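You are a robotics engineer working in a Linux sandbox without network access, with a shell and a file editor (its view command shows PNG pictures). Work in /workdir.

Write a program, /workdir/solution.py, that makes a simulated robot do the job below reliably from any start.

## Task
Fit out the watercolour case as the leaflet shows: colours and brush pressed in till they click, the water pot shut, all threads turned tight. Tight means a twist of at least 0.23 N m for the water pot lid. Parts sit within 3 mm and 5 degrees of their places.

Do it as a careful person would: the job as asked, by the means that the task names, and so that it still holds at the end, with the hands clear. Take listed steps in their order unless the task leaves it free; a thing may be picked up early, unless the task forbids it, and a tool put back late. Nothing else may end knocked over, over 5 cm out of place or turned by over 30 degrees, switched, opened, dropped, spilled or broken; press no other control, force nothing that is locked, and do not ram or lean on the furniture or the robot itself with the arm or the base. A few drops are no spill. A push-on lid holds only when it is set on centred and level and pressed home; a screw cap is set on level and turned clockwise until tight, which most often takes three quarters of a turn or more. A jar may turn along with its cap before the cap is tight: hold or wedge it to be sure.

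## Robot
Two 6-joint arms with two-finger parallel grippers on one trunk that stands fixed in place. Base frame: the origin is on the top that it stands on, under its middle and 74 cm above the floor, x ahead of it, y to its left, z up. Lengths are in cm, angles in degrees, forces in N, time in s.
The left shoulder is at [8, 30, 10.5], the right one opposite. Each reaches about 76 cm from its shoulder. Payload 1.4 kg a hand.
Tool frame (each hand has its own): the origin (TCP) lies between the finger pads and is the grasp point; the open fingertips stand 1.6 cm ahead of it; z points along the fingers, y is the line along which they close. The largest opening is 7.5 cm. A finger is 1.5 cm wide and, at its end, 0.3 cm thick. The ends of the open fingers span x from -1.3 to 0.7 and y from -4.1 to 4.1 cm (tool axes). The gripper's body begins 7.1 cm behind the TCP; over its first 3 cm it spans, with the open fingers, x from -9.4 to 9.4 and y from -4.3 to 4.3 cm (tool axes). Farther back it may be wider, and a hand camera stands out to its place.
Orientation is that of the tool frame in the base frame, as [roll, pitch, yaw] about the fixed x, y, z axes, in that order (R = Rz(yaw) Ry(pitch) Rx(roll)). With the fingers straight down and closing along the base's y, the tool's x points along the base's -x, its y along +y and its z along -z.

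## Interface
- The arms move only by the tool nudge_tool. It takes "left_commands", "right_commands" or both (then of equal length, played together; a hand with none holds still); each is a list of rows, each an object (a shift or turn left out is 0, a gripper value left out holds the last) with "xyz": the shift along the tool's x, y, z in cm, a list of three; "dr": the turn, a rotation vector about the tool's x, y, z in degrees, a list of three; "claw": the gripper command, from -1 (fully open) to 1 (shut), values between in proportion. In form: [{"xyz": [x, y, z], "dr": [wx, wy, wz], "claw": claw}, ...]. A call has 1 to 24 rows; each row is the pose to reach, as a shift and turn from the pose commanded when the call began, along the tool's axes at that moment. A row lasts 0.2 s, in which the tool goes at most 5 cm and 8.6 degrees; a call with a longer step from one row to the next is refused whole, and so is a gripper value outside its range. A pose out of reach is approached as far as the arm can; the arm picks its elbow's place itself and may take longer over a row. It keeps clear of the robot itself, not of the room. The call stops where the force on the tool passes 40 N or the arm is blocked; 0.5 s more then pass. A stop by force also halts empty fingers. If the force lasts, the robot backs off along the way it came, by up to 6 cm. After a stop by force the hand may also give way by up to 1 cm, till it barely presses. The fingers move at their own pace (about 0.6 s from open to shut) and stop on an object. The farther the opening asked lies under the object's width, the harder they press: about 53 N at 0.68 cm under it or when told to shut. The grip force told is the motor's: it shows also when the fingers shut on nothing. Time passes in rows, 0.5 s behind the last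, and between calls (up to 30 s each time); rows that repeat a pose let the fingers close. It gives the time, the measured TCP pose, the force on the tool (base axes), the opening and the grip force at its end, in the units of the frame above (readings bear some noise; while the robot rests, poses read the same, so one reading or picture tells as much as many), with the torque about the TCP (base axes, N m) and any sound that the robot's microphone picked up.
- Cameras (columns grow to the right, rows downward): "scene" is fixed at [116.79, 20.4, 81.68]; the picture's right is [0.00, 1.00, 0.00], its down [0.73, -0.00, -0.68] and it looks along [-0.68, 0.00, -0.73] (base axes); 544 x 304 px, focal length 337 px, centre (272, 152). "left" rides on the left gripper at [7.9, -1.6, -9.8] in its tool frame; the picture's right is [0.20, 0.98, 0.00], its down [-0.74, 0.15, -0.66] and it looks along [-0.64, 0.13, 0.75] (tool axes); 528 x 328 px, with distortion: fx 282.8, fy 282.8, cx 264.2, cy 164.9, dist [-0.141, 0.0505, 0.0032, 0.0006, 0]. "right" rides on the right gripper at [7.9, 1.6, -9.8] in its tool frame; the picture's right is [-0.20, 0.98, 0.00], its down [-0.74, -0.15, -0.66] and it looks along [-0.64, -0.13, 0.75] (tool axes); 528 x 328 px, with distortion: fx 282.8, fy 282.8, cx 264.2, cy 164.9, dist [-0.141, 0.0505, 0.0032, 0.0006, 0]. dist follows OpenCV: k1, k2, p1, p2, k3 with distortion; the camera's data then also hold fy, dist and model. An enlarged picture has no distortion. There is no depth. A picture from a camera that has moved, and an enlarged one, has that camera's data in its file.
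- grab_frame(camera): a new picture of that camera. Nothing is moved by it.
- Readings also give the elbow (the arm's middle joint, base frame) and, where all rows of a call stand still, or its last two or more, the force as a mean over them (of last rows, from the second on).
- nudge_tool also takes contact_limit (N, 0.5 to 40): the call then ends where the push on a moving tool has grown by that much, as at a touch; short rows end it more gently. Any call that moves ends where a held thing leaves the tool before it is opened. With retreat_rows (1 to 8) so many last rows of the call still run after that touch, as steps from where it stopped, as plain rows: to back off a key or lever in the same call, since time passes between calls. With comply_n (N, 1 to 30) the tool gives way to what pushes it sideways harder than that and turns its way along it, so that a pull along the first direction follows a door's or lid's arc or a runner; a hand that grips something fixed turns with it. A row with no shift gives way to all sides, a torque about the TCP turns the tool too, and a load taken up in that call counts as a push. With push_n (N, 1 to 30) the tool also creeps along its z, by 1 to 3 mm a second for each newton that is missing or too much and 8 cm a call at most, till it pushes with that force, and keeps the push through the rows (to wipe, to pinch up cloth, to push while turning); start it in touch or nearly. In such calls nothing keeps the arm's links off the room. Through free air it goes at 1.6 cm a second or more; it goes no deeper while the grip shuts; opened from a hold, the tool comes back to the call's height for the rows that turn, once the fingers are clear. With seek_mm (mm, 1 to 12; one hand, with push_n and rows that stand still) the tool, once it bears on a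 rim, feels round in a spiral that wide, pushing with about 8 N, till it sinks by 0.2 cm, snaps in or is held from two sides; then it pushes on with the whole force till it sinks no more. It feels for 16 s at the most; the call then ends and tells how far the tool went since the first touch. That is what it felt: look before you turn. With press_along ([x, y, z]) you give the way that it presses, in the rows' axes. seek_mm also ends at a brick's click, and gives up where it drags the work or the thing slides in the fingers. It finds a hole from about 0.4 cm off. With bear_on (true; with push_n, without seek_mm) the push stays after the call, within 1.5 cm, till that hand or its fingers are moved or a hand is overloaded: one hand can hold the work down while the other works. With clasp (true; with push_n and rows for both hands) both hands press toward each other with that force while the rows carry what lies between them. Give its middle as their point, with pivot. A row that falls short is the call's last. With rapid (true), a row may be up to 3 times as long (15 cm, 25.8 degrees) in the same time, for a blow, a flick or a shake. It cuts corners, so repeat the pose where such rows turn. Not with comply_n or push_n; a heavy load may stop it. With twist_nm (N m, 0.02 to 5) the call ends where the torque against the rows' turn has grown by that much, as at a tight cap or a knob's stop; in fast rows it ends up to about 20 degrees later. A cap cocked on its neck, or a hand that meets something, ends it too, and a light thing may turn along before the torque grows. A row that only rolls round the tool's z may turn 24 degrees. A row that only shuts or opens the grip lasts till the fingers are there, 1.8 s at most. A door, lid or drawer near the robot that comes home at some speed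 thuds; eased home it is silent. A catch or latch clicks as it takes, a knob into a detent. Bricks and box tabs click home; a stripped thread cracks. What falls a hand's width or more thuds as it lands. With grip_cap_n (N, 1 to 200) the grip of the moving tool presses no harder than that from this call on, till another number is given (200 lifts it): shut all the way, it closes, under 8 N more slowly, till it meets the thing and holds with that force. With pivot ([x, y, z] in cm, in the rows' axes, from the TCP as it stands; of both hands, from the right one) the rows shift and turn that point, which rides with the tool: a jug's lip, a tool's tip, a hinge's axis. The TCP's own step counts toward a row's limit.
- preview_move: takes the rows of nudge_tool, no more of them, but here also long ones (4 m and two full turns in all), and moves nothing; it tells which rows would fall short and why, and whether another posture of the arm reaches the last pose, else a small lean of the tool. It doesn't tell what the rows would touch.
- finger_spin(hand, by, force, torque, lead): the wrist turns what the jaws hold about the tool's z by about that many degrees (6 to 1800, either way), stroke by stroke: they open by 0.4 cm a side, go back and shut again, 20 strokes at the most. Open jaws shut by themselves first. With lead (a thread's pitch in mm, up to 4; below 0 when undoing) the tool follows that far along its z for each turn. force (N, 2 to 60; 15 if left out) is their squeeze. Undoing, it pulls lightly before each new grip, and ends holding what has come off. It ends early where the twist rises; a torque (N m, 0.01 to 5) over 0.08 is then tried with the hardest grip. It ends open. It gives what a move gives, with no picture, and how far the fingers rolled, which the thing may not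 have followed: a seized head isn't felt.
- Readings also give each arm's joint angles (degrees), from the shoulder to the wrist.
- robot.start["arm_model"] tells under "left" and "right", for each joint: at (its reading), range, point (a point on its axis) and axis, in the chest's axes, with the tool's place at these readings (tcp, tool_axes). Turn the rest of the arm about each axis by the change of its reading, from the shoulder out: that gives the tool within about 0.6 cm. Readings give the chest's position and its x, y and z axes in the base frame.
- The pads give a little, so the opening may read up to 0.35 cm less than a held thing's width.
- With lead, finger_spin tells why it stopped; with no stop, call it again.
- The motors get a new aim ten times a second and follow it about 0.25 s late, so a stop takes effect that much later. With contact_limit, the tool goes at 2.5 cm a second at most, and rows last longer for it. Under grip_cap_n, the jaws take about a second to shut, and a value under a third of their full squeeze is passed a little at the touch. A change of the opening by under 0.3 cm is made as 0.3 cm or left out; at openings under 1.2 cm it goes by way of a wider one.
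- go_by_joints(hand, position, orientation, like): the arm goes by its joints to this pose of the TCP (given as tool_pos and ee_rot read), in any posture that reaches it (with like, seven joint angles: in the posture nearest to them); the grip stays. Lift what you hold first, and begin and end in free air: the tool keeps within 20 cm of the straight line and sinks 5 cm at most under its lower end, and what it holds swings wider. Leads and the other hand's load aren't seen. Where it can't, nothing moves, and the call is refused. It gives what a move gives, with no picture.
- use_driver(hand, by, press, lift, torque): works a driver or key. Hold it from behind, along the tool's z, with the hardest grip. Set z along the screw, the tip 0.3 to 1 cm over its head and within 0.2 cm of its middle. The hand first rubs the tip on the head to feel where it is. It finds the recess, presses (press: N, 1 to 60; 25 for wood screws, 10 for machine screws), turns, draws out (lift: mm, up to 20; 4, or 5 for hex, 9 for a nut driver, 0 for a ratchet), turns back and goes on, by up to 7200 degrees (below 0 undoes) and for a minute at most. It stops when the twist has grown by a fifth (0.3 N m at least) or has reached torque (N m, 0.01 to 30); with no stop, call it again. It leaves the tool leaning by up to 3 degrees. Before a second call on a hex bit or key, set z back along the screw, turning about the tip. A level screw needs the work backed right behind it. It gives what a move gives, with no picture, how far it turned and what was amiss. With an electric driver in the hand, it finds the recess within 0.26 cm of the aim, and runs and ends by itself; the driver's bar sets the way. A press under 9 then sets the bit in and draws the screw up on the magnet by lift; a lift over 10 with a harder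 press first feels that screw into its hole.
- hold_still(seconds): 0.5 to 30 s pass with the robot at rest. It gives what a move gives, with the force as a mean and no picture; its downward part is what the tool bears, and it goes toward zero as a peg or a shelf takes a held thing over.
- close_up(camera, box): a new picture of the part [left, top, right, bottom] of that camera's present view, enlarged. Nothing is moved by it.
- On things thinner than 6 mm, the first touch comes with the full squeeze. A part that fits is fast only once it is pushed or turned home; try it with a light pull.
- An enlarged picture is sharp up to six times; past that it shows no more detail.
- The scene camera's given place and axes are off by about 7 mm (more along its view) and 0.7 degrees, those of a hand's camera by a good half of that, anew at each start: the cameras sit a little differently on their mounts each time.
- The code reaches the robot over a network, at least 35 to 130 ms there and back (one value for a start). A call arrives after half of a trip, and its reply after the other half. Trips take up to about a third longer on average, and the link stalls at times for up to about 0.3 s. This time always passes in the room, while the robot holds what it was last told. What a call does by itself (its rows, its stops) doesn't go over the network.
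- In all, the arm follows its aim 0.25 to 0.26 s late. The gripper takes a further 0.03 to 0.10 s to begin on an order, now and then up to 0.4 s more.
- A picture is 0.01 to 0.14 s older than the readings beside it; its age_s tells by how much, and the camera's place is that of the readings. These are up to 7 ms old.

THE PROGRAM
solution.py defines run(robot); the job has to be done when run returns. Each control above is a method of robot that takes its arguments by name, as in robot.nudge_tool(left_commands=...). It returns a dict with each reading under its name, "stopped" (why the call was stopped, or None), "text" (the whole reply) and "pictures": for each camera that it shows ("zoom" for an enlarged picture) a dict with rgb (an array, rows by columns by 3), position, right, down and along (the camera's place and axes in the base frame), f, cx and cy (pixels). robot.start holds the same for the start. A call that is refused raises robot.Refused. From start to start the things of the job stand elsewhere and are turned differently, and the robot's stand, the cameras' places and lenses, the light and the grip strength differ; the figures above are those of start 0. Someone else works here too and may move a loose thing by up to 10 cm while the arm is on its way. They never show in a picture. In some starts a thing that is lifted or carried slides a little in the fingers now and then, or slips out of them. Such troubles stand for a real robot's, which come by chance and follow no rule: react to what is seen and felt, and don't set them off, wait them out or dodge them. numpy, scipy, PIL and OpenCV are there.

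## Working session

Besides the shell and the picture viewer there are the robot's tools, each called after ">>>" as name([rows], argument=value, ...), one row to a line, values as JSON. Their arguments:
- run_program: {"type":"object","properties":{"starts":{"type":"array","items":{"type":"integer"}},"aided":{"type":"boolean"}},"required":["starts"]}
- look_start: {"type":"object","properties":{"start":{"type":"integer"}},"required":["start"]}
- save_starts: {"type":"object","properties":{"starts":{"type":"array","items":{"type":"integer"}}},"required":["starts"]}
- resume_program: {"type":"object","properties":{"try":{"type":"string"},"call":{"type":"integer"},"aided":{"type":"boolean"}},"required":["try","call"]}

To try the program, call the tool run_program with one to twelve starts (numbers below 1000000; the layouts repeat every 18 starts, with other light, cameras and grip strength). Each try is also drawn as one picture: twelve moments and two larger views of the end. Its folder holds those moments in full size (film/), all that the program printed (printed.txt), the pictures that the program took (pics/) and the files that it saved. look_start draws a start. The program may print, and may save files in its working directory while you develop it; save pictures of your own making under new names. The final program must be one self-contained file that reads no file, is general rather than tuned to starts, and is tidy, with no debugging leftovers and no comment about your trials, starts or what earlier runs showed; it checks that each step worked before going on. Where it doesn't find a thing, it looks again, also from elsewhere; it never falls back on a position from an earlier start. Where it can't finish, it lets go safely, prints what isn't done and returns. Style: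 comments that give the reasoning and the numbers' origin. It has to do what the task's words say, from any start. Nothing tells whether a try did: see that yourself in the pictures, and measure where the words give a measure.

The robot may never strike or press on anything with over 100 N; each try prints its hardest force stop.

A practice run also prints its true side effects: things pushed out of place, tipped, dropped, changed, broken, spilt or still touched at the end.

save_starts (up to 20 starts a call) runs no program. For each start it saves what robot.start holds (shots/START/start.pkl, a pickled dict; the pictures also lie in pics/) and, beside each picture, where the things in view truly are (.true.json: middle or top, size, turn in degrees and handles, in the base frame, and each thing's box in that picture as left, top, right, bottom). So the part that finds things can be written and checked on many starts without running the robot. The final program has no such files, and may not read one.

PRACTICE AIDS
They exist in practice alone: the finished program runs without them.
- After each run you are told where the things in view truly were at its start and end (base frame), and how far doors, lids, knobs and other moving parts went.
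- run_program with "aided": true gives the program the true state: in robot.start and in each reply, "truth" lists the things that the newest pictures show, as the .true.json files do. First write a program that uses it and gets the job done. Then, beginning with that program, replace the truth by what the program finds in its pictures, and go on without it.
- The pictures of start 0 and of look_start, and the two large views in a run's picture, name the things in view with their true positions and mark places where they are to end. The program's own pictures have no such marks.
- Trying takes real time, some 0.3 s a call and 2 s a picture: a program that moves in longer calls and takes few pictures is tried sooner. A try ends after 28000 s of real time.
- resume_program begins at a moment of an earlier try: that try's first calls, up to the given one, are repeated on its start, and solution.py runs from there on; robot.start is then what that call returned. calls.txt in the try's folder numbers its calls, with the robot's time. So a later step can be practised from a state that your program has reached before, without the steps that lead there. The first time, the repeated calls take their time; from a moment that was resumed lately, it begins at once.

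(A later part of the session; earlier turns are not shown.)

```bash
cd /workdir && cat src/c1_view.py src/c3_held.py; cat dev/log.py dev/lib.py
```

```text
# ======================================================================================
# Seeing
# ======================================================================================

class View:
    """A picture with its camera, whose pose T is in the base frame."""

    def __init__(self, picture):
        self.rgb = np.ascontiguousarray(picture["rgb"], np.float32)
        self.size = np.array(self.rgb.shape[1::-1])
        u, _, v = np.linalg.svd(np.array([picture["right"], picture["down"], picture["along"]]).T)
        self.T = pose(u @ v, picture["position"])
        self.f = np.array([picture["f"], picture.get("fy", picture["f"])])
        self.centre = np.array([picture["cx"], picture["cy"]]) - 0.5  # pixels count from their middle
        self.dist = np.array(picture.get("dist", [0] * 5), float)
        self.blocked = np.zeros(self.rgb.shape[:2], bool)

    def block(self, centres, radii):
        """Mark the pixels that these balls cover."""
        mask = self.blocked.astype(np.uint8)
        for centre, radius in zip(centres, radii):
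            cv2.circle(mask, np.clip(self.pixels(centre), -9999, 9999).astype(int).tolist(), int(radius * self.scale(centre)), 1, -1)
        self.blocked = mask > 0

    @property
    def eye(self):
        return self.T[:3, 3]

    def pixels(self, points):
        """Where points of the base frame show; far off the picture if they are out of sight."""
        p = (points - self.eye) @ self.T[:3, :3]
        depth = np.maximum(p[..., 2], 1e-3)
        x, y = p[..., 0] / depth, p[..., 1] / depth
        r = np.minimum(x * x + y * y, 2.5)  # the lens's polynomial holds only in its field
        k1, k2, p1, p2, k3 = self.dist
        g = 1 + r * (k1 + r * (k2 + r * k3))
        return np.stack([x * g + 2 * p1 * x * y + p2 * (r + 2 * x * x),
                         y * g + 2 * p2 * x * y + p1 * (r + 2 * y * y)], -1) * self.f + self.centre

    def rays(self, pixels):
        K = np.array([[self.f[0], 0, self.centre[0]], [0, self.f[1], self.centre[1]], [0, 0, 1]])
        flat = cv2.undistortPointsIter(np.array(pixels, float).reshape(-1, 1, 2), K, self.dist, None,
                                       None, (cv2.TERM_CRITERIA_COUNT, 12, 0))[:, 0]
        return (np.c_[flat, np.ones(len(flat))] @ self.T[:3, :3].T).reshape(*np.shape(pixels)[:-1], 3)

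    def on_plane(self, pixels, height):
        """The points at this height that the pixels show."""
        rays = self.rays(pixels)
        return self.eye + rays * ((height - self.eye[2]) / np.minimum(rays[..., 2:], -1e-3))

    def shows(self, points, border=0):
        at = self.pixels(points)
        return ((at >= border) & (at <= self.size - 1 - border)).all(-1)

    def sample(self, pixels, image=None):
        """The colours (or the values of another image) at these pixels; NaN off the picture."""
        image = self.rgb if image is None else image
        at = pixels.reshape(-1, 2).T[::-1]
        planes = [map_coordinates(plane, at, order=1, cval=np.nan)
                  for plane in np.moveaxis(np.atleast_3d(image), -1, 0)]
        return np.stack(planes, -1).reshape(pixels.shape[:-1] + image.shape[2:])

    def scale(self, point):
        """Pixels per cm at a point, across the line of sight."""
        return self.f[0] / max((point - self.eye) @ self.T[:3, 2], 1.0)


def around(T, reach, step, turn=0, turn_step=1):
    """Upright poses on a grid round T."""
    span, turns = np.arange(-reach, reach + 1e-6, step), np.arange(-turn, turn + 1e-6, turn_step)
    x, y, yaw = grid(span, span, turns)
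    return T @ level(x, y, 0, yaw)


def leaflet_marks():
    """Points of the leaflet's frame, and how blue it is there: white 1, tan 0.55, brown 0.1. It
    carries six pictures and a title; blue tells its white from these and from the table alike."""
    x, z = grid(np.arange(-20, 21, 2), np.arange(-3, 30, 2))
    blue = np.where(z < 0, 0.55, 1.0)
    for across, up, width, height, slant, shade in (
            (-13.6, 19.2, 11, 5.2, -11, 0.1), (0, 18.8, 11, 5.6, -11, 0.55), (13.6, 19.0, 11, 5.2, -11, 0.55),
            (-13.4, 5.2, 11, 5.2, -11, 0.55), (0.1, 6.9, 11, 5.2, -11, 0.1), (13.7, 6.4, 12.6, 7, 0, 0.1),
            (-5.2, 29, 29, 2, 0, 0.65)):
        inside = np.abs(np.c_[x - across, z - up] @ rot(2, slant)[:2, :2]) - [width / 2, height / 2]
        blue += (shade - 1) * np.clip(0.5 - inside.max(1) / 2, 0, 1)
    return np.where(z[:, None] < 0, np.c_[x, z, 0 * x], np.c_[x, 0 * x, z] @ rot(0, -LEAFLET_LEAN).T), blue


def find_leaflet(views, guesses):
    """The leaflet's best pose near the guesses, and how well it matches (1 at best)."""
    points, blue = leaflet_marks()
    middle = carry(guesses[len(guesses) // 2], UP * 12)

    def plane(view):
        """The view's blue, blurred by 0.7 cm, without the arms and the dark grey fingers and mast."""
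        grey = (view.rgb.max(2) < 80) & (np.ptp(view.rgb, axis=2) < 16)
        known = (~grey & ~view.blocked).astype(np.float32)
        total, weight = (cv2.GaussianBlur(a, (0, 0), 0.7 * view.f[0] / norm(middle - view.eye))
                         for a in (view.rgb[..., 2] * known, known))
        return np.where(weight > 0.6, total / np.maximum(weight, 0.6), np.nan)

    def match(poses):
        """The correlation with the marks, weighted by how many of them each view shows."""
        total, counts = 0, 0
        for view, image in zip(views, planes):
            seen = view.sample(view.pixels(carry(poses, points)), image)
            known = ~np.isnan(seen)
            known &= (carry(inv(poses @ pose(rot(0, -LEAFLET_LEAN))), view.eye)[:, 1] < 0)[:, None]
            count, seen = known.sum(1, keepdims=True), np.nan_to_num(seen) * known
            a = (seen - seen.sum(1, keepdims=True) / np.maximum(count, 1)) * known
            b = (blue - (blue * known).sum(1, keepdims=True) / np.maximum(count, 1)) * known
            total += count[:, 0] * (a * b).sum(1) / np.sqrt(((a * a).sum(1) + 2e4) * ((b * b).sum(1) + 0.5))
            counts += count[:, 0]
        return total / (counts + 40)

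    planes = [plane(view) for view in views]
    scores = np.concatenate([match(part) for part in np.array_split(guesses, len(guesses) // 2000 + 1)])
    near = np.concatenate([around(guesses[k], 1.5, 0.5, 6, 2) for k in np.argsort(-scores)[:8]])
    scores = match(near)
    return near[scores.argmax()], scores.max()


def edges_of(name, eye):
    """The edges of a held thing that an eye (in its frame) can see, each as six points."""
    t = np.linspace(-1, 1, 6)[:, None]
    if name in COLOURS:
        # Front is the upright face toward the eye, which stays bright between the fingers. The
        # block's edges are rounded, so its outline lies a little inside its box.
        k = np.abs(eye[:2]).argmax()
        front, side = np.eye(3)[k] * np.sign(eye[k]), np.eye(3)[1 - k]
        depth, width, top = BLOCK[k] / 2, BLOCK[1 - k] / 2, UP * BLOCK[2]
        across, rim = t * side * (width - 0.4), (BLOCK[0] - PAINT[0]) / 2
        return np.array([top + front * (depth - rim) + across, top - front * (depth - 0.05) + across,
                         front * (depth - 0.05) + 0.05 * UP + across]
                        + [top + s * side * (width - rim) + front * (depth - 0.8 + 0.5 * t) for s in (1, -1)]
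                        + [top / 2 * (1 + 0.6 * t) + s * side * (width - 0.02) + front * (depth - 0.02) for s in (1, -1)])

    # Round things: the near half of each lower rim, and the far part of the upper one.
    def arcs(radius, height, angles):
        return [radius * heading(bearing(eye) + angle + 14 * t[:, 0]) + UP * height for angle in angles]

    if name == "pot":
        return np.array(arcs(MOUTH_RADIUS, POT_HEIGHT, (0, 30, -30, 60, -60, 165, -165)) + arcs(POT_RADIUS, 0.1, (0, 30, -30)))
    rims = arcs(LID_RADIUS, HEIGHTS[name] - LID_HEIGHT, (0, 30, -30, 58, -58)) + arcs(LID_RADIUS, HEIGHTS[name], (165, -165))
    return np.array(rims + arcs(POT_RADIUS, 0.1, (0, 30, -30) if name == "shut pot" else ()))


def find_in_hand(view, tool_pose, name, in_hand):
    """Where a thing sits between the fingers, which let it slide and tip only in their own plane,
    and how strong its edges are there (over 0.4 when it is seen)."""
    # Steps of colour count relative to the brightness around, so that shade doesn't matter.
    light = cv2.GaussianBlur(view.rgb.mean(2), (0, 0), 4)[..., None] + 25
    slopes = np.concatenate(np.gradient(cv2.GaussianBlur(view.rgb, (0, 0), 0.6), axis=(1, 0)), axis=2) / light
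    pads = pose(p=(0, 0, 0.95))
    points = carry(inv(pads) @ in_hand, edges_of(name, carry(inv(tool_pose @ in_hand), view.eye)).reshape(-1, 3))
    best = np.zeros(4)
    for steps, counts in (((0.1, 0.1, 0.1, 6), (10, 1, 8, 4)), ((0.04, 0.04, 0.05, 2), (3, 2, 3, 2)), ((0.02, 0.02, 0.02, 1), (2, 1, 2, 1))):
        slides = best + np.array(grid(*(step * np.arange(-n, n + 1) for step, n in zip(steps, counts)))).T
        moves = pads @ pose(rot(1, slides[:, 3]), slides[:, :3])
        at = view.pixels(carry(tool_pose @ moves, points)).reshape(len(moves), -1, 6, 2)
        along = np.gradient(at, axis=2)
        along /= norm(along, axis=-1, keepdims=True) + 1e-9
        seen = np.nan_to_num(view.sample(at, slopes))
        across = seen[..., :3] * along[..., 1:] - seen[..., 3:] * along[..., :1]
        strength = np.sqrt(norm(across.mean(2), axis=-1)).mean(1)
        # It most likely sits where it was gripped; a slide has to show clearly.
        k = (strength - 0.02 * np.minimum(np.abs(slides) / [0.3, 0.2, 0.15, 2], 2).sum(1)).argmax()
        best = slides[k]
    return moves[k] @ inv(pads) @ in_hand, strength[k]


import pickle, time, traceback
np.set_printoptions(precision=2, suppress=True, linewidth=170)
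LOG = []; MOVES = []; TAG = ['']; W = []
def save(): pickle.dump(LOG, open('log.pkl', 'wb')); pickle.dump(MOVES, open('moves.pkl', 'wb'))
def pack(v): return dict(rgb=v.rgb.astype(np.uint8),right=v.T[:3,0],down=v.T[:3,1],along=v.T[:3,2],position=v.eye,f=v.f[0],fy=v.f[1],cx=v.centre[0]+.5,cy=v.centre[1]+.5,dist=v.dist)
_look = Hand.look
def _logged(self):
    v = _look(self); w = W and W[0]
    LOG.append(('pic', pack(v), self.pose, self.opening, TAG[0], dict(w.things) if W else None, W and w.in_hand, W and set(w.seated), W and w.held, self.reply['t'], LAST[0])); return v
Hand.look = _logged
LAST = [None]; CALLS = [0]
_ga = Link.__getattr__
def _getattr(self, control):
    f = _ga(self, control)
    def call(**k):
        CALLS[0] += 1
        r = f(**k)
        if 'truth' in r: LAST[0] = r['truth']
        if r['stopped']: print('  STOP', CALLS[0], r.get('t'), r['stopped'])
        for l in r['text'].splitlines():
            if l.startswith('heard') and 'snap' not in l: print('  ', CALLS[0], r.get('t'), l)
        return r
    return call
Link.__getattr__ = _getattr
_follow = Hand.follow
def _lfollow(self, way, pace=1.0, press=0.0, **k):
    before = self.read; sense0 = self.sense; r = _follow(self, way, pace, press, **k)
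    import sys
    if self.aim is not None: MOVES.append(dict(side=self.side, before=before, read=self.read, aims=self.aims, miss=self.miss, sense=self.sense, sense0=sense0, pace=pace, press=press, by=sys._getframe(1).f_code.co_name, t=self.reply['t'], lag=self.lag.copy(), held=W and W[0].held))
    return r
Hand.follow = _lfollow
def keep(w, name='state.pkl'):
    d = {k: v for k, v in vars(w).items() if k not in ('robot', 'hands', 'hand', 'other', 'view')}
    d['side'] = w.hand.side; d['HANDS'] = {s: {k: getattr(h, k) for k in ('errors', 'lag', 'mount', 'frame', 'grip', 'sense')} for s, h in w.hands.items()}
    pickle.dump(d, open(name, 'wb'))
def revive(robot, path):
    r = robot.hold_still(seconds=0.5)
    robot.start = {**r, 'pictures': {s: robot.grab_frame(camera=s)['pictures'][s] for s in MIRROR}}
    w = Job(robot); d = pickle.load(open(path, 'rb')); side = d.pop('side')
    w.hand, w.other = sorted(w.hands.values(), key=lambda h: h.side != side)
    for s, v in d.pop('HANDS').items(): vars(w.hands[s]).update(v)
    vars(w).update(d)
    return w
_init = Job.__init__
def _linit(self, robot): _init(self, robot); W[:] = [self]
Job.__init__ = _linit
def traced(cls, name, show=lambda *a, **k: ''):
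    f = getattr(cls, name)
    def g(self, *a, **k):
        print('  .', CALLS[0], '%.0f' % self.hand.reply['t'], name, show(self, *a, **k)); return f(self, *a, **k)
    g.__name__ = name; setattr(cls, name, g)
traced(Job, 'search', lambda s, n: n); traced(Job, 'drag', lambda s, n: n); traced(Job, 'set_down', lambda s, n: s.held); traced(Job, 'press_on_top'); traced(Job, 'look_at_case')
traced(Job, 'pick', lambda s, n, G, w: (n, 'r %.0f tilt %.0f w %.1f' % (norm(s.things[n][:2, 3] - WAIST[s.hand.side][:2]), tilt_of(s.things[n] @ G), w)))
_attempt = Job.attempt
def _lattempt(self, step, *a):
    TAG[0] = a[0] if a else step.__name__
    keep(self, 'state_%04d.pkl' % CALLS[0]); t0 = time.process_time()
    print('==', CALLS[0], '%.0f' % self.hand.reply['t'], step.__name__, *a)
    return _attempt(self, step, *a)
Job.attempt = _lattempt
_run = run
def run(robot):
    try: _run(robot)
    finally: keep(W[0]); save(); print('calls', CALLS[0], 'cpu %.0f' % time.process_time())
def DEBUG(w, tag):
    h = w.hand
    print('  ', tag, w.other.opening, 'Mz', h.reply[h.side + '_moment'][2], h.reply[w.other.side + '_moment'][2], 'F', h.reply[h.side + '_wrist_force'])
import glob,pickle,json,time,sys
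exec(''.join(open(f).read() for f in sorted(glob.glob('/workdir/src/*.py'))))
np.set_printoptions(precision=2,suppress=True,linewidth=170)
def wr(im,f='tmp/a.png'): cv2.imwrite(f,np.ascontiguousarray(np.clip(im,0,255).astype(np.uint8)[...,::-1]))
def tile(ims,c):
    H=max(i.shape[0] for i in ims);W=max(i.shape[1] for i in ims)
    ims=[np.pad(i,((0,H-i.shape[0]),(0,W-i.shape[1]),(0,0))) for i in ims]
    ims+=[ims[0]*0]*(-len(ims)%c)
    return np.vstack([np.hstack(ims[i:i+c]) for i in range(0,len(ims),c)])
def things(s):
    d={}
    for c in ('scene','left','right'):
        for t in json.load(open(f'/workdir/shots/{s%18}/pics/000_{c}.true.json'))['things']:
            if 'size' in t: d.setdefault((t['name'],tuple(t['centre'])),t)
    return list(d.values())
def draw(im,v,P,col=(255,0,255),closed=True,k=1):
    cv2.polylines(im,[np.round(np.clip((v.pixels(P)+.5)*k-.5,-3000,3000)*8).astype(np.int32)],closed,col,1,cv2.LINE_AA,3)
exec(open('/workdir/dev/layouts.py').read())
def vload(f):
    d=json.load(open(f[:-4]+'.json'));d['rgb']=cv2.imread(f)[...,::-1];return View(d)

class Fake:
    class Refused(Exception): pass
    def __init__(self, s): self.start = pickle.load(open(f'/workdir/shots/{s}/start.pkl', 'rb'))
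def load(run, call, pic=None):
    """a Job from a saved state, without a robot; the hands stand tucked, or as in the logged moves"""
    d0 = glob.glob(f'/workdir/runs/{run}')[0]
    d = pickle.load(open(f'{d0}/state_{call:04d}.pkl' if call is not None else f'{d0}/state.pkl', 'rb'))
    w = Job(Fake(0)); side = d.pop('side')
    w.hand, w.other = sorted(w.hands.values(), key=lambda h: h.side != side)
    for s, v in d.pop('HANDS').items(): vars(w.hands[s]).update(v)
    vars(w).update(d)
    t = 1e9 if call is None else float(open(f'{d0}/calls.txt').read().splitlines()[max(call - 1, 0)].split()[1]) + .2
    for m in pickle.load(open(f'{d0}/moves.pkl', 'rb')):
        if m['t'] <= t: w.hands[m['side']].read = m['read']
    return w
def pics(run): return [l for l in pickle.load(open(glob.glob(f'/workdir/runs/{run}')[0] + '/log.pkl', 'rb')) if l[0] == 'pic']
def why(w, poses, opening, without):
    """which obstacle limits each pose"""
    for T in poses:
        for up in (0, w.RISE):
            q = inverse(w.hand.base, shifted(T, up * UP))
            if not w.hand.room(q) > 0: print('  tilt %.0f up %d reach' % (tilt_of(T), up), q); continue
            pts, rad = arm_balls(w.hand.base, q, hand_balls(w.hand.side, opening))
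            g = {n: min((distance(pts, o) - rad).min() for o in solids_of(n, P)) for n, P in w.things.items() if n not in without}
            n = min(g, key=g.get); k = min(((distance(pts, o) - rad).min(), (distance(pts, o) - rad).argmin()) for o in solids_of(n, w.things[n]))[1]
            print('  tilt %.0f up %d' % (tilt_of(T), up), q, n, '%.1f' % g[n], 'ball', k, len(rad), w.space(opening, without, False).gaps(q).T)
```

```bash
cd /workdir && cat src/c2_find.py
```

```text
# The paints as the cameras show them beside a white of 255.
PAINTS = np.array([[252, 240, 50], [250, 158, 32], [228, 42, 32], [251, 168, 210], [121, 53, 174],
                   [42, 87, 217], [32, 190, 194], [71, 165, 42], [155, 86, 38], [42, 38, 38]], float)


def unlikeness(rgb, white):
    """How far colours are from each of the ten paints; about 1 for a fair match. The hue counts
    most, as the exposure is only known roughly."""
    a, b = np.nan_to_num(rgb, nan=255.0)[..., None, :] * (255 / white) + 25, PAINTS + 25
    top, paint_top = a.max(-1, keepdims=True), b.max(-1, keepdims=True)
    return ((a / top - b / paint_top) ** 2).sum(-1) / 0.2 ** 2 + (np.log(top / paint_top)[..., 0] / 0.3) ** 2


def well_colours(filled):
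    """Where the colour of each well lies in the case's frame, and its size."""
    return (np.array([WELLS[c] + UP * (BLOCK[2] - SNAP) * (c in filled) for c in COLOURS]),
            np.array([PAINT if c in filled else LABEL for c in COLOURS]))


def find_case(view, guess, reach, turn, filled=()):
    """Search round the guess for the pattern of the ten wells' colours on the brown board. Gives
    the best pose and its score, to which each colour that is there adds about 0.7."""
    step, pad = 0.4, 36  # cells of a top view; no part of the board lies over 36 cells from its middle
    cells = int(reach / step)
    span = step * np.arange(-cells - pad, cells + pad + 1)
    x, y = np.meshgrid(span + guess[0, 3], span + guess[1, 3], indexing="ij")
    spots = well_colours(filled)[0]
    white = np.percentile(view.rgb.max(2), 97)
    tops = {z: view.sample(view.pixels(np.stack([x, y, 0 * x + z], -1))).astype(np.float32) for z in set(spots[:, 2])}
    planes = {z: np.exp(-unlikeness(top, white) / 2).astype(np.float32) for z, top in tops.items()}
    # A colour counts by how much it stands out from its surroundings, so plain wood gives nothing.
    maps = [planes[z][..., k] for k, z in enumerate(spots[:, 2])]
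    maps = [np.maximum(cv2.blur(m, (3, 3)) - cv2.blur(m, (11, 11)), 0) ** 0.5 for m in maps]
    # The bare board adds up to 1.5; its green is 0.6 of its red, that of the table 0.8.
    red, green, blue = np.moveaxis(np.nan_to_num(tops[min(tops)]), -1, 0)
    bare = [(x, y, 0) for x in (-11, -7, 0, 7, 11) for y in (-6, -4)] + [(x, y, 0) for x in (7, 12) for y in (-1, 6.4)]
    brown = cv2.blur(((green < 0.7 * red) & (green > 0.4 * red) & (blue < 0.8 * green) & (red > 50)).astype(np.float32), (3, 3))
    spots, maps = np.r_[spots, bare], maps + [brown * 1.5 / len(bare)] * len(bare)
    best, n = (guess, -1), 2 * cells + 1
    for yaw in yaw_of(guess) + np.arange(-turn, turn + 0.1, 2.5):
        offsets = np.round(spots @ rot(2, yaw).T / step).astype(int) + pad
        total = sum(m[i:i + n, j:j + n] for m, (i, j, _) in zip(maps, offsets))
        i, j = np.unravel_index(total.argmax(), total.shape)
        if total[i, j] > best[1]:
            best = level(x[i + pad, 0], y[0, j + pad], 0, yaw), total[i, j]
    return best


def rectangle(size, counts=(5, 7)):
    """Points on the sides of a level rectangle, clear of its corners, and the sides' normals."""
    points, normals = [], []
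    for axis, count in ((1, counts[0]), (0, counts[1])):
        for sign, along in itertools.product((-1, 1), np.linspace(-0.78, 0.78, count)):
            normals.append(np.eye(3)[axis] * sign)
            points.append((normals[-1] + np.eye(3)[1 - axis] * along) * np.r_[size, 0] / 2)
    return np.array(points), np.array(normals)


def across_outline(view, T, points, tangents, inside):
    """The pixels of an outline's points (in the frame T), and its normals in the picture,
    which point away from the points inside."""
    at = view.pixels(carry(T, points))
    along = view.pixels(carry(T, points + 0.01 * tangents)) - at
    across = np.c_[-along[:, 1], along[:, 0]] / (norm(along, axis=1)[:, None] + 1e-9)
    return at, across * np.sign(((at - view.pixels(carry(T, inside))) * across).sum(1))[:, None]


def scan(view, at, across, reach, inner, outer, image=None):
    """Look across an outline for the step from the colour inner toward the colour outer. Gives
    the pixels found, and which of them can be trusted."""
    steps = np.arange(-np.ceil(reach) - 3, np.ceil(reach) + 3.1, 0.5)
    colours = view.sample(at[:, None] + across[:, None] * steps[:, None], image)
    shape = (len(at), colours.shape[2])
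    inner, contrast = np.broadcast_to(inner, shape), np.broadcast_to(np.subtract(outer, inner), shape)
    size = np.maximum(norm(contrast, axis=1), 1)[:, None]
    mix = ((colours - inner[:, None]) * contrast[:, None]).sum(2) / size ** 2
    slope = np.nan_to_num(gaussian_filter1d(mix, 1.3, axis=1, order=1))
    # Of several steps the right one has the inner colour just behind it.
    behind = np.nan_to_num(norm(colours - inner[:, None], axis=2) / size, nan=9)
    behind = np.minimum(np.roll(behind, 4, axis=1), np.roll(behind, 6, axis=1))
    rows, k = np.arange(len(at)), (slope * (behind < 0.33))[:, 6:-6].argmax(1) + 6
    before, peak, after = slope[rows, k - 1], slope[rows, k], slope[rows, k + 1]
    offset = steps[k] + 0.25 * (after - before) / np.maximum(2 * peak - before - after, 1e-6)
    rise = np.max([mix[rows, k + d] for d in (2, 3, 4, 5)], axis=0)
    good = (peak > 0.045) & (peak >= np.maximum(before, after)) & (behind[rows, k] < 0.33) & (rise > 0.5)
    return at + across * np.clip(offset, -reach - 1, reach + 1)[:, None], good


class Fit:
    """A thing's pose T, fitted to the edges of a picture; share is the part of its outline that
    was found where it should be."""

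    def __init__(self, view, T, edges, spread, reach, slack=1.0):
        """edges(T, reach) gives outline points in the thing's frame, their normals in the picture
        and what scan found. spread is how far T may be off (shifts and turns in its own frame),
        reach the same in pixels, and slack how many pixels the outline's shape may be off."""
        # A seventh unknown: blur moves an edge toward its dark side, by 0.35 pixels or so.
        spread, x = np.r_[np.maximum(spread, 1e-4), 0.12], np.zeros(7)
        self.T, self.share = T, 0.0
        for window in np.maximum((reach, reach / 2, 0, 0), slack + np.array([1.5, 1.5, 1.5, 0.5])):
            points, across, found, good = edges(self.T, window)
            self.agree = np.zeros(len(good), bool)
            if good.sum() < 6:
                return

            def misses(x):
                at = view.pixels(carry(T @ twist(x * spread), points[good]))
                return ((at - found[good]) * across[good]).sum(1) - 0.35 + x[6] * spread[6]

            # Gauss-Newton, with less weight on edges that lie far from the outline.
            for _ in range(4):
                r = misses(x)
                J = np.array([misses(x + 0.01 * e) - r for e in np.eye(7)]).T / 0.01
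                soft = max(0.3 * slack, 1.5 * np.median(np.abs(r)))
                weight = 1 / (1 + (r / soft) ** 2) / (2 * soft) ** 2
                H = J.T @ (J * weight[:, None])
                x = x - np.linalg.solve(H + np.eye(7), J.T @ (weight * r) + x)
            self.T = T @ twist(x * spread)
        r = np.abs(misses(x))
        self.agree[good] = r < slack
        self.share, self.error, self.strain = self.agree.mean(), np.median(r), norm(x)
        self.covariance = (inv(H + np.eye(7)) * np.outer(spread, spread))[:6, :6]


def colour_within(view, T, centre, size):
    x, y = grid(np.linspace(-0.25, 0.25, 3) * size[0], np.linspace(-0.3, 0.3, 5) * size[1])
    colours = view.sample(view.pixels(carry(T, centre + np.c_[x, y, 0 * x])))
    return np.median(np.nan_to_num(colours, nan=128), axis=0)


def white_round(view, T, centre, size):
    """The colour of the white rim, 0.15 cm wide, round a patch of paint."""
    points = np.concatenate([rectangle(size + k)[0] for k in (0.05, 0.15, 0.25)]) + centre
    colours = np.nan_to_num(view.sample(view.pixels(carry(T, points))))
    return np.maximum(colours[np.argsort(-colours.min(1))[2:14]].mean(0), 1)


def fit_patches(view, T, centres, sizes, spread, reach):
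    """Fit the outlines of white-rimmed patches of colour that lie level in the frame T."""
    sides = [rectangle(size) for size in sizes]
    points = np.concatenate([p + centre for (p, _), centre in zip(sides, centres)])
    normals, count = np.concatenate([n for _, n in sides]), len(sides[0][0])

    def edges(T, window):
        inner = np.array([colour_within(view, T, c, s) for c, s in zip(centres, sizes)])
        white = np.max([white_round(view, T, c, s) for c, s in zip(centres, sizes)], axis=0)
        at, across = across_outline(view, T, points, np.cross(UP, normals), points - 0.1 * normals)
        return points, across, *scan(view, at, across, window, np.repeat(inner, count, 0), white)

    return Fit(view, T, edges, spread, reach)


def fit_block(view, T, spread, reach):
    return fit_patches(view, T, [UP * BLOCK[2]], [PAINT], spread, reach)


def paint_of(view, T):
    """How unlike each of the ten paints the top of the block at T is."""
    return unlikeness(*(f(view, T, UP * BLOCK[2], PAINT) for f in (colour_within, white_round)))


# What is dark about the lid (all of it) and the pot (its mouth): circles, as (radius, height).
DARK = {"lid": [(LID_RADIUS, 0.0), (LID_RADIUS, LID_HEIGHT)], "pot": [(MOUTH_RADIUS, POT_HEIGHT)],
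        "shut pot": [(LID_RADIUS, LID_SHUT), (LID_RADIUS, LID_SHUT + LID_HEIGHT)]}


def silhouette(view, T, name):
    """The points of the dark circles that lie on their common outline, and the outline's area."""
    spokes = heading(np.arange(0, 360, 10))
    points = np.concatenate([radius * spokes + UP * z for radius, z in DARK[name]])
    at = view.pixels(carry(T, points)).astype(np.float32)
    hull = cv2.convexHull(at, returnPoints=False)[:, 0]
    return points[hull], cv2.contourArea(at[hull])


def fit_round(view, T, name, spread, reach):
    middle = UP * np.mean([z for _, z in DARK[name]])
    red = view.rgb[..., :1]  # wood, metal and white are all bright in red

    def edges(T, window):
        points = silhouette(view, T, name)[0]
        at, across = across_outline(view, T, points, np.cross(UP, points), 0 * points + middle)
        inner = np.median(np.nan_to_num(view.sample(view.pixels(carry(T, (points + middle) / 2)), red)))
        return points, across, *scan(view, at, across, window, [inner], [2 * inner + 50], red)

    # The pot's rim, 0.2 cm wide, shines in some places and is dark in others.
    return Fit(view, T, edges, spread, reach, max(0.13 * view.scale(T[:3, 3]) * (name == "pot"), 1))


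def redness(view):
    """Low for the brush's red handle, high for wood, white and dark things."""
    return 255 * (view.rgb[..., 1:2] + 12) / (view.rgb[..., :1] + 12)


def fit_brush(view, T, spread, reach):
    """Fit the red handle: its two long sides, where it is a plain cylinder, and both its ends."""
    image, axis = redness(view), UP * BRUSH_RADIUS
    along = np.outer(np.linspace(BRUSH_ENDS[0] + 2.8, HANDLE_END - 0.4, 16), [1, 0, 0]) + axis

    def edges(T, window):
        eye = carry(inv(T), view.eye)
        side = np.cross([1, 0, 0], eye - axis)
        side /= norm(side)
        front = np.cross(side, [1, 0, 0])
        # At each end the outline follows the rim's near half, or the far half if that end faces the camera.
        rim = [np.cos(a) * front + np.sin(a) * side for a in np.radians([-30, -15, 0, 15, 30])]
        ends = [(x * np.eye(3)[0] + axis + radius * np.array(rim) * far, x * 0.9)
                for x, radius, far in ((BRUSH_ENDS[0], 0.45, -1 if eye[0] < BRUSH_ENDS[0] else 1),
                                       (HANDLE_END, BRUSH_RADIUS, 1))]
        points = np.concatenate([along + BRUSH_RADIUS * side, along - BRUSH_RADIUS * side] + [p for p, _ in ends])
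        tangents = np.r_[np.tile([1, 0, 0], (32, 1)), np.tile(np.cross([1, 0, 0], rim), (2, 1))]
        inside = np.concatenate([along, along] + [p * [0, 1, 1] + [x, 0, 0] for p, x in ends])
        at, across = across_outline(view, T, points, tangents, inside)
        inner = np.percentile(np.nan_to_num(view.sample(view.pixels(carry(T, along)), image), nan=255), 20)
        return points, across, *scan(view, at, across, window, [inner], [inner + 110], image)

    return Fit(view, T, edges, spread, reach)


def spots(view, image, thresholds, height, areas):
    """Spots of an image that lie under a threshold: their outlines in pixels, and on the plane at
    this height, if their area there is in range."""
    for threshold in thresholds:
        contours, nesting = cv2.findContours((image < threshold).astype(np.uint8), cv2.RETR_CCOMP, cv2.CHAIN_APPROX_NONE)
        for contour, nest in zip(contours, nesting[0] if contours else ()):
            contour = contour[:, 0]
            if nest[3] >= 0 or not 14 < len(contour) < 900 or contour.min() == 0 or (contour == view.size - 1).any():
                continue
            out = contour - contour.mean(0)  # a contour runs half a pixel inside the edge
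            contour = (contour + 0.5 * out / np.maximum(norm(out, axis=1), 1)[:, None])[::len(out) // 60 + 1]
            flat = view.on_plane(contour, height)[:, :2].astype(np.float32)
            if areas[0] < cv2.contourArea(flat) < areas[1]:
                yield contour.astype(np.float32), flat


def grounded(view, T, height):
    """The upright pose on the table at which a thing's point of that height shows as it does at T."""
    top = view.on_plane(view.pixels(carry(T, UP * height)), height)
    return level(top[0], top[1], 0, yaw_of(T))


def find_blocks(view, hidden):
    """The blocks that stand upright on the table, as (pose, paint_of). hidden tells for a point
    whether something else is seen there."""
    found, tried = [], []
    for channel in (2, 1, 0):
        for _, flat in spots(view, view.rgb[..., channel], (50, 75, 100, 130, 165, 185, 205, 228), BLOCK[2], (3, 8)):
            centre, sides, angle = cv2.minAreaRect(flat)
            T = level(*centre, 0, angle + 90 * (sides[0] > sides[1]))
            if (np.abs(np.sort(sides) / PAINT - 1).max() > 0.3 or cv2.contourArea(flat) < 0.74 * np.prod(sides)
                    or any(norm(T[:3, 3] - B[:3, 3]) < 1.5 for B, _ in found)
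                    or sum(norm(T[:3, 3] - p) < 1 for p in tried) > 2 or hidden(carry(T, UP * BLOCK[2]))):
                continue
            tried.append(T[:3, 3])
            fit = fit_block(view, T, (1, 1, 0.02 * view.eye[2], 1, 1, 15), 3)
            if fit.share >= 0.7 and paint_of(view, fit.T).min() < 5:
                found.append((grounded(view, fit.T, BLOCK[2]), paint_of(view, fit.T)))
    return found


def find_round(view, hidden, names):
    """Which of these round things stand on the table, as (name, pose, misfit)."""
    found = []
    for contour, flat in spots(view, view.rgb.max(2), (45, 65, 90, 115), 1.0, (5, 45)):
        area, fits = cv2.contourArea(contour), []
        if area < 0.9 * cv2.contourArea(cv2.convexHull(contour)):
            continue
        for name in names:
            height = np.mean([z for _, z in DARK[name]])
            top = view.on_plane(np.array(cv2.minAreaRect(contour)[0]), height)
            T = level(top[0], top[1])
            if abs(np.log(area / silhouette(view, T, name)[1])) < 0.3 and not hidden(top):
                fit = fit_round(view, T, name, (1, 1, 0.025 * view.eye[2], 0, 0, 0), 3)
                if fit.share > 0.75 and fit.strain < 5:
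                    fits.append((name, grounded(view, fit.T, height), fit.error + 1 - fit.share + 0.05 * fit.strain))
        found += sorted(fits, key=lambda f: f[2])[:1]
    return found


def shows_hair(view, T):
    """Whether the brush's hair is where this pose puts it: brown, and darker than both its sides."""
    x, y = grid([6.8, 7.2, 7.6], [0, -1.3, 1.3])
    hair, left, right = view.sample(view.pixels(carry(T, np.c_[x, y, 0 * x + BRUSH_RADIUS]))).reshape(3, 3, 3).mean(0)
    return hair[0] > 1.3 * hair[2] and hair[1] < 0.75 * left[1] and hair[1] < 0.75 * right[1]


def find_brush(view, hidden):
    """The brush on its rest or on the table, as (pose, misfit)."""
    found, length = [], HANDLE_END - BRUSH_ENDS[0]
    for height, turn in itertools.product((REST_HEIGHT, 0.0), (0, 180)):
        for _, flat in spots(view, redness(view)[..., 0], (90, 110, 130), height + BRUSH_RADIUS, (8, 32)):
            centre, sides, angle = cv2.minAreaRect(flat)
            if abs(max(sides) / length - 1) > 0.15 or min(sides) > 2.8 or hidden(np.r_[centre, height + BRUSH_RADIUS]):
                continue
            T = level(*centre, height, angle + 90 * (sides[0] < sides[1]) + turn) @ level(-(HANDLE_END + BRUSH_ENDS[0]) / 2, 0)
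            fit = fit_brush(view, T, (1, 1, 0.3, 0, 0.5, 5), 4)
            if fit.share > 0.6 and shows_hair(view, fit.T):
                # From afar both heights fit alike; the rest is then the likelier.
                misfit = 1 - fit.share + abs(fit.T[2, 3] - height) + 0.15 * (height == 0)
                found.append((level(*fit.T[:2, 3], height, yaw_of(fit.T)), misfit))
    return found


def find_foot_plates(view):
    """The shift in pixels that lays the outlines of the arms' dark foot plates onto the picture."""
    points, normals = rectangle(FOOT_PLATE, (4, 10))
    inner, outer = (view.pixels(np.concatenate([points + k * normals + at * [1, 1, 0] + 0.5 * UP for at in WAIST.values()]))
                    for k in (-0.7, 0.7))
    shifts = np.array(grid(*[np.arange(-16, 16.1, 0.5)] * 2)).T  # three times the camera's 0.7 degrees
    inner, outer = (view.sample(at + shifts[:, None]) for at in (inner, outer))
    wood = np.clip((outer[..., 0] - outer[..., 2]) / 40, 0, 1)
    score = np.nansum(np.clip(outer[..., 0] / (inner[..., 0] + 20) - 1, 0, 1) * wood, axis=1)
    return shifts[(score - (shifts ** 2).sum(1) / 100).argmax()]
```

```bash
cd /workdir && cat dev/layouts.py | head -40; cat tmp/d10.py; ./py tmp/d10.py; ls tmp | tr '\n' ' '; ls runs | tr '\n' ' '
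```

```text
LAYOUTS={0: {'blocks': [[51.6, 10.6, 32.0], [34.1, 2.2, 56.0], [24.4, 10.3, 75.0], [68.8, 44.0, 57.0], [18.4, 20.9, 61.0], [81.0, 39.8, 73.0], [35.4, 13.5, 72.0], [27.0, 16.9, 21.0], [64.9, 30.8, 37.0], [29.0, -5.3, 57.0]], 'case': [46.6, 30.1, 45.0], 'pot': [57.9, 46.5, 51.0], 'lid': [59.9, 59.4, -116.0], 'brush': [45.1, 46.8, 47.0], 'rest': [44.6, 46.3, 47.0], 'leaflet': [29.2, 56.3, 39.0]}, 1: {'blocks': [[26.6, -23.1, -65.0], [27.3, -4.5, -16.0], [26.6, -11.5, -40.0], [50.1, -62.4, -26.0], [45.3, -11.9, -53.0], [58.9, -52.1, -37.0], [21.4, -31.7, -26.0], [31.1, -15.1, -52.0], [39.8, -50.9, -73.0], [14.9, -27.8, -68.0]], 'case': [43.5, -33.6, -60.0], 'pot': [67.0, -37.1, -19.0], 'lid': [65.6, -55.1, 152.0], 'brush': [52.8, -22.3, -46.0], 'leaflet': [69.8, -12.5, -49.0]}, 2: {'blocks': [[35.3, 10.6, 15.0], [12.9, 11.9, 89.0], [24.3, 11.7, 57.0], [73.1, 40.8, 48.0], [18.1, 22.2, 55.0], [72.3, 56.2, 70.0], [47.8, 6.5, 33.0], [28.3, 16.2, 72.0], [59.9, 42.0, 66.0], [16.2, 6.7, 15.0]], 'case': [46.8, 27.6, 29.0], 'pot': [67.9, 35.3, 46.0], 'lid': [68.3, 50.9, -130.0], 'brush': [39.2, 40.3, 49.0], 'rest': [38.8, 39.8, 49.0], 'leaflet': [31.5, 54.6, 48.0]}, 3: {'blocks': [[25.0, -39.3, -52.0], [14.2, -17.4, -64.0], [26.5, -5.3, -68.0], [60.6, -47.8, -29.0], [36.5, -8.6, -70.0], [73.4, -51.2, -77.0], [23.8, -16.4, -47.0], [31.5, -17.1, -44.0], [42.7, -50.0, -93.0], [21.5, -23.2, -63.0]], 'case': [43.7, -32.4, -38.0], 'pot': [61.6, -29.9, -56.0], 'lid': [65.2, -57.7, 155.0], 'brush': [52.7, -18.3, -19.0], 'leaflet': [62.2, -4.5, -45.0]}, 4: {'blocks': [[25.2, -27.8, -57.0], [19.5, -13.4, -46.0], [22.0, -17.1, -20.0], [46.0, -62.8, -50.0], [35.2, -18.6, -35.0], [63.8, -66.5, -70.0], [14.9, -35.7, -18.0], [31.0, -25.0, -40.0], [42.2, -60.3, -46.0], [15.8, -24.7, -99.0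]], 'case': [41.1, -40.9, -48.0], 'pot': [62.4, -45.9, -58.0], 'lid': [65.6, -55.9, 170.0], 'brush': [44.6, -27.9, -40.0], 'leaflet': [71.8, -24.5, -36.0]}, 5: {'blocks': [[51.0, 12.9, 36.0], [18.1, 7.3, 45.0], [20.7, 11.7, 61.0], [71.9, 38.3, 57.0], [25.3, 15.3, 31.0], [74.6, 44.7, 67.0], [46.8, 7.1, 46.0], [37.6, 11.0, 32.0], [62.9, 21.7, 51.0], [40.8, 3.4, 66.0]], 'case': [48.5, 29.7, 40.0], 'pot': [58.8, 47.7, 28.0], 'lid': [65.6, 40.7, -142.0], 'brush': [40.4, 38.6, 37.0], 'rest': [39.8, 38.2, 37.0], 'leaflet': [30.6, 54.8, 35.0]}, 6: {'blocks': [[15.0, 3.2, -118.0], [24.5, 17.4, -44.0], [15.7, -2.2, -82.0], [18.9, -45.2, -56.0], [35.4, 2.3, -117.0], [9.3, -51.7, -84.0], [17.1, 10.1, -63.0], [22.7, 1.4, -105.0], [20.1, -38.9, -125.0], [9.1, 2.3, -69.0]], 'case': [21.7, -20.0, -98.0], 'pot': [29.8, -39.8, -81.0], 'lid': [32.4, -47.0, 118.0], 'brush': [34.0, -25.8, -90.0], 'leaflet': [51.5, -22.2, -87.0], 'rest': [34.0, -25.2, -90.0]}, 7: {'blocks': [[7.5, -4.0, -130.0], [34.0, 17.5, -55.0], [34.2, 10.8, -60.0], [28.7, -38.0, -57.0], [31.1, 1.4, -54.0], [9.6, -42.8, -84.0], [18.0, 0.0, -74.0], [23.6, 4.6, -110.0], [18.9, -42.2, -122.0], [24.2, 17.3, -114.0]], 'case': [22.2, -19.7, -98.0], 'pot': [35.4, -39.1, -98.0], 'lid': [35.4, -49.2, 81.0], 'brush': [38.3, -19.5, -107.0], 'rest': [38.5, -18.9, -107.0], 'leaflet': [55.3, -7.6, -89.0]}, 8: {'blocks': [[36.8, 14.4, 3.0], [14.9, 17.3, 23.0], [26.0, 36.4, 18.0], [66.2, 52.6, 82.0], [21.1, 20.9, 47.0], [73.3, 39.1, 61.0], [42.5, 8.4, 58.0], [28.1, 24.6, 13.0], [65.6, 45.9, 12.0], [29.1, 12.4, 6.0]], 'case': [47.9, 31.9, 35.0], 'pot': [56.3, 54.5, 58.0], 'lid': [57.3, 63.8, -150.0], 'brush': [36.0, 50.4, 60.0], 'rest': [35.7, 49.8, 60.0], 'leaflet': [28.5, 65.7, 44.0]}, 9: {'blocks': [[43.9, 6.7, 20.0], [15.2, 11.2, 96.0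], [33.7, 12.3, 56.0], [68.1, 47.1, 25.0], [20.3, 18.7, 38.0], [78.1, 44.1, 79.0], [21.9, 9.7, 19.0], [29.6, 19.6, 38.0], [58.7, 42.4, 37.0], [32.2, 0.6, 26.0]], 'case': [48.9, 27.3, 48.0], 'pot': [54.6, 51.4, 39.0], 'lid': [61.0, 55.1, -118.0], 'brush': [43.9, 42.8, 42.0], 'leaflet': [29.7, 52.8, 55.0]}, 10: {'blocks': [[13.3, 1.9, -84.0], [33.0, 16.5, -46.0], [37.1, -4.1, -85.0], [11.9, -46.4, -63.0], [34.5, 8.0, -118.0], [19.6, -56.1, -66.0], [9.0, 6.6, -57.0], [19.8, 5.8, -61.0], [22.7, -41.1, -115.0], [17.5, 11.5, -127.0]], 'case': [21.6, -17.0, -98.0], 'pot': [29.6, -38.1, -82.0], 'lid': [32.4, -49.4, 117.0], 'brush': [35.2, -18.2, -95.0], 'rest': [35.2, -17.6, -95.0], 'leaflet': [54.0, -12.3, -95.0]}, 11: {'blocks': [[26.0, -26.5, -85.0], [23.2, -5.6, -24.0], [40.6, -14.2, -12.0], [57.0, -53.2, -23.0], [24.3, -19.5, -69.0], [63.7, -62.2, -7.0], [21.2, -15.0, -62.0], [31.5, -17.3, -86.0], [56.0, -46.0, -46.0], [13.8, -10.7, -24.0]], 'case': [43.0, -34.1, -41.0], 'pot': [62.8, -44.4, -38.0], 'lid': [71.3, -42.5, 140.0], 'brush': [56.8, -30.6, -55.0], 'leaflet': [59.9, -9.7, -49.0]}, 12: {'blocks': [[35.4, 16.2, 56.0], [20.7, 11.4, 53.0], [21.7, 32.4, 77.0], [70.4, 50.8, 31.0], [24.2, 20.2, 18.0], [80.2, 47.3, 78.0], [40.6, 12.9, 20.0], [31.5, 22.7, 57.0], [70.8, 41.1, 43.0], [30.1, 1.1, -6.0]], 'case': [49.1, 33.9, 70.0], 'pot': [56.2, 57.6, 36.0], 'lid': [66.5, 56.9, -145.0], 'brush': [40.8, 51.4, 57.0], 'rest': [40.4, 50.9, 57.0], 'leaflet': [29.4, 66.7, 49.0]}, 13: {'blocks': [[19.9, -31.9, -97.0], [24.6, 1.1, -66.0], [26.9, -10.9, -20.0], [49.2, -57.5, -31.0], [36.6, -12.8, -77.0], [57.4, -63.7, -77.0], [17.9, -26.3, -41.0], [27.9, -16.6, -56.0], [39.5, -52.5, -84.0], [26.9, -3.6, -53.0]], 'case': [42.7, -32.5, -36.0], 'pot': [63.4, -42.1, -43.0], 'lid': [64.9,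 -53.7, 142.0], 'brush': [59.7, -28.6, -35.0], 'leaflet': [65.5, -9.2, -40.0]}, 14: {'blocks': [[31.2, -30.9, -80.0], [30.2, -12.7, -6.0], [34.7, -20.0, -26.0], [51.4, -60.3, -49.0], [44.4, -18.4, -45.0], [66.0, -68.0, -73.0], [22.1, -29.2, -45.0], [35.9, -27.4, -63.0], [47.3, -58.2, -48.0], [18.8, -25.4, -49.0]], 'case': [48.3, -39.6, -48.0], 'pot': [69.9, -42.1, -45.0], 'lid': [61.8, -53.0, 128.0], 'brush': [54.0, -25.1, -38.0], 'leaflet': [68.0, -12.9, -54.0]}, 15: {'blocks': [[37.5, 5.9, 33.0], [19.3, 8.9, 61.0], [22.9, 12.8, 79.0], [71.1, 35.0, 64.0], [25.2, 21.4, 56.0], [71.9, 47.0, 31.0], [30.2, 4.2, 50.0], [32.3, 12.0, 73.0], [62.0, 45.7, 58.0], [28.8, 16.6, 24.0]], 'case': [48.3, 27.1, 63.0], 'pot': [55.7, 50.7, 52.0], 'lid': [63.3, 58.0, -149.0], 'brush': [38.4, 39.7, 40.0], 'leaflet': [30.4, 53.5, 47.0], 'rest': [37.9, 39.3, 40.0]}, 16: {'blocks': [[21.7, -27.3, -72.0], [30.1, -6.7, -43.0], [38.5, -7.4, -36.0], [48.6, -57.8, -45.0], [37.4, -14.0, -26.0], [63.1, -61.6, -31.0], [28.3, -12.4, -41.0], [21.8, -19.7, -20.0], [40.4, -52.0, -50.0], [9.8, -15.6, -33.0]], 'case': [43.3, -33.7, -42.0], 'pot': [59.9, -46.7, -67.0], 'lid': [68.7, -50.3, 126.0], 'brush': [59.0, -31.7, -42.0], 'leaflet': [71.2, -14.2, -40.0]}, 17: {'blocks': [[21.7, -30.0, -60.0], [23.5, -20.4, -22.0], [23.5, -9.2, -25.0], [46.0, -56.9, -20.0], [25.7, -13.2, -47.0], [72.9, -55.5, -76.0], [15.3, -21.8, -24.0], [46.9, -14.6, -89.0], [41.4, -50.1, -60.0], [20.4, -24.7, -37.0]], 'case': [43.7, -33.8, -38.0], 'pot': [60.9, -43.9, -24.0], 'lid': [61.5, -59.2, 132.0], 'brush': [56.7, -27.2, -51.0], 'leaflet': [75.9, -17.9, -54.0]}}
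def truth_of(lay):
    P = {k: level(v[0], v[1], 0, v[2]) for k, v in lay.items() if k != 'blocks'}
    for c, v in zip(COLOURS, lay['blocks']): P[c] = level(v[0], v[1], 0, v[2])
    P['brush'] = P['brush'] @ level(-0.65, 0, 1.2)
    if 'leaflet' in P: P['leaflet'] = P['leaflet'] @ level(0, -9.65)
    return P
from dev.lib import *
M=pickle.load(open('runs/027_start40/moves.pkl','rb')); w=load('027_start40',407); h=w.hand
from dev.lib import pose
base=pose(p=WAIST['right'])@twist([0,0,*h.errors[STAND],0])
for m in M:
    if 440<m['t']<503: q=m['read']+joint_errors(h.errors,m['read'],m['sense']); T=forward(base,q); print('%.1f'%m['t'],m['by'],m['read'],'miss',m['miss'],'tip',carry(T,[0,0,1.45]),'tilt %.0f'%tilt_of(T))
for l in pics('027_start40'):
    if l[4]=='blue' and l[9]<515: print(l[9],l[5].get('blue',np.eye(4))[:2,3],[(t['centre'],t['yaw'],t['tilt']) for t in l[10] if 'block' in t['name'] and t['centre'][1]<-52])
443.7 travel [-33.85  61.45  39.66  35.36   9.9  101.98] miss [ 0.08 -0.14  0.74 -1.62  0.38  0.39] tip [ 63.83 -67.07   5.64] tilt 44
446.0 move [-33.46  60.01  50.72  25.08  10.25 102.49] miss [ 0.06 -0.44  0.05 -0.08  0.08 -0.06] tip [ 63.62 -66.9    2.08] tilt 45
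447.0 move [-33.43  60.12  50.35  25.27  10.43 102.5 ] miss [ 0.   -0.55  0.    0.   -0.1   0.  ] tip [ 63.71 -66.99   2.24] tilt 45
448.0 move [-33.46  60.06  50.41  25.32  10.11 102.49] miss [ 0.   -0.49  0.37  0.   -0.01  0.  ] tip [ 63.72 -66.96   2.27] tilt 45
449.0 move [-33.51  59.99  50.49  25.21  10.17 102.51] miss [ 0.   -0.42  0.28  0.    0.    0.  ] tip [ 63.7  -66.94   2.29] tilt 45
450.6 drag [-33.54  60.21  52.12  22.33  10.22 102.44] miss [ 0.    0.31  0.77 -0.26  0.   -0.07] tip [ 63.91 -67.06   1.83] tilt 46
456.8 drag [-39.89  27.35 111.78  -4.3    5.5   97.69] miss [-0.14  0.19  0.22 -0.29  0.23  0.08] tip [ 48.61 -61.94   1.21] tilt 45
458.2 move [-39.64  21.94 107.91   3.89   5.62  97.83] miss [0.   0.89 0.11 0.35 0.   0.  ] tip [ 48.74 -62.15   6.2 ] tilt 46
461.6 travel [-34.35  52.66  41.8   64.96  14.89  36.5 ] miss [ 0.03 -0.35  0.93 -0.63  0.05 -0.52] tip [ 48.8  -62.09   5.27] tilt 25
465.5 travel [-33.52  61.9   38.46  34.46   9.92 102.21] miss [ 0.09  0.97 -1.06  0.73  0.13  0.17] tip [ 64.32 -67.45   6.33] tilt 46
467.1 move [-33.43  59.34  52.26  24.3   10.18 102.6 ] miss [ 0.23  0.29 -1.61  0.78  0.26 -0.05] tip [ 63.46 -66.73   1.96] tilt 44
469.0 move [-33.25  59.68  50.17  25.36  10.32 102.6 ] miss [ 0.04  0.1   0.48 -0.03  0.12  0.  ] tip [ 63.96 -66.86   3.05] tilt 46
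469.9 move [-33.37  59.68  50.79  25.37  10.38 102.49] miss [ 0.    0.09 -0.14  0.    0.05  0.  ] tip [ 63.77 -66.72   2.56] tilt 45
471.4 drag [-33.4  60.   52.6  22.1  10.3 102.5] miss [0.   0.58 0.17 0.05 0.   0.  ] tip [ 63.96 -66.83   1.8 ] tilt 46
477.6 drag [-39.54  27.07 112.28  -4.25   5.93  97.61] miss [-0.23  0.48 -0.28 -0.32 -0.05  0.32] tip [ 48.53 -61.63   1.1 ] tilt 45
479.0 move [-39.38  22.68 107.93   4.2    6.15  97.76] miss [ 0.   -0.17  0.58  0.12  0.    0.  ] tip [ 48.74 -61.89   5.4 ] tilt 45
482.4 travel [-34.02  50.55  46.51  62.43  14.79  35.37] miss [-0.1   0.6  -1.62  0.78 -0.03  0.12] tip [ 48.53 -61.58   4.9 ] tilt 25
486.7 travel [-33.47  61.74  40.42  33.69   9.88 102.  ] miss [ 0.07 -0.1  -0.65  0.35  0.17  0.37] tip [ 64.09 -67.19   5.26] tilt 45
488.3 move [-33.11  58.91  52.28  25.18  10.45 102.63] miss [-0.12 -0.04 -0.15 -0.82 -0.06 -0.13] tip [ 63.43 -66.36   2.16] tilt 44
489.3 move [-33.5   59.01  51.97  25.08  10.46 102.51] miss [-0.02  0.    0.16 -0.72  0.   -0.06] tip [ 63.48 -66.54   2.36] tilt 44
490.4 move [-33.39  58.89  51.82  24.72  10.46 102.54] miss [ 0.   -0.03  0.3  -0.36  0.    0.  ] tip [ 63.61 -66.66   2.67] tilt 45
492.1 drag [-33.29  59.11  54.47  20.81  10.47 102.43] miss [ 0.    0.74 -0.29  0.65  0.    0.01] tip [ 63.77 -66.78   1.82] tilt 46
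498.4 drag [-39.85  26.79 112.81  -4.94   5.62  97.34] miss [ 0.    0.39 -0.21  0.13  0.17  0.5 ] tip [ 48.37 -61.75   1.2 ] tilt 45
499.8 move [-39.63  21.62 109.29   3.36   5.76  97.53] miss [ 0.    0.57 -0.24  0.31  0.    0.  ] tip [ 48.34 -61.83   5.65] tilt 46
444.6 [ 64.15 -67.22] [([63.8, -66.5, 0.8], -70.0, 0)]
461.6 [ 48.67 -61.88] [([63.9, -66.6, 0.8], -70.0, 0)]
465.5 [ 64.44 -67.34] [([63.9, -66.6, 0.8], -70.0, 0)]
483.2 [ 48.6  -61.57] [([63.7, -66.4, 0.8], -69.0, 0)]
486.7 [ 64.27 -67.17] [([63.7, -66.4, 0.8], -69.0, 0)]
503.2 [ 48.43 -61.68] [([62.1, -64.6, 1.1], -47.0, 90)]
506.3 [0. 0.] [([62.1, -64.6, 1.1], -47.0, 90)]
508.9 [0. 0.] [([62.1, -64.6, 1.1], -47.0, 90)]
510.2 [0. 0.] [([62.1, -64.6, 1.1], -47.0, 90)]
512.4 [ 61.6 -64.2] [([62.1, -64.6, 1.1], -47.0, 90)]
514.5 [0. 0.] [([62.1, -64.6, 1.1], -47.0, 90)]
b.png ba.pkl cams.pkl cols.pkl d1.py d10.py d2.py d3.py d4.py d5.py d6.py d7.py d8.py d9.py edit1.py edit2.py f1.py fits.pkl g1.py g2.py g3.py g4.py g5.py k1.py k2.py kin0.py l0.png l1.png lay.py m0.png m1.png mklay.py mont.py obs.pkl reach.py s1.py show.py t1.py t10.py t11.py t12.py t13.py t14.py t15.py t16.py t17.py t18.py t19.py t2.py t20.py t21.py t22.py t23.py t24.py t25.py t26.py t27.py t28.py t29.py t3.py t30.py t4.py t5.py t6.py t7.py t8.py t9.py 002_start0 003_start9 004_start0 005_start0 006_start0 006_start5 008_start9 009_start0 010_start0 011_start36 011_start37 011_start43 011_start45 012_start1 012_start2 012_start7 015_start1 016_start1 017_start1 018_start1 019_start4 020_start4 021_start10 022_start10 023_start10 024_start10 025_start21 026_start21 027_start40 027_start41 027_start42 028_start41 029_start41 030_start41 031_start41 032_start41 
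```

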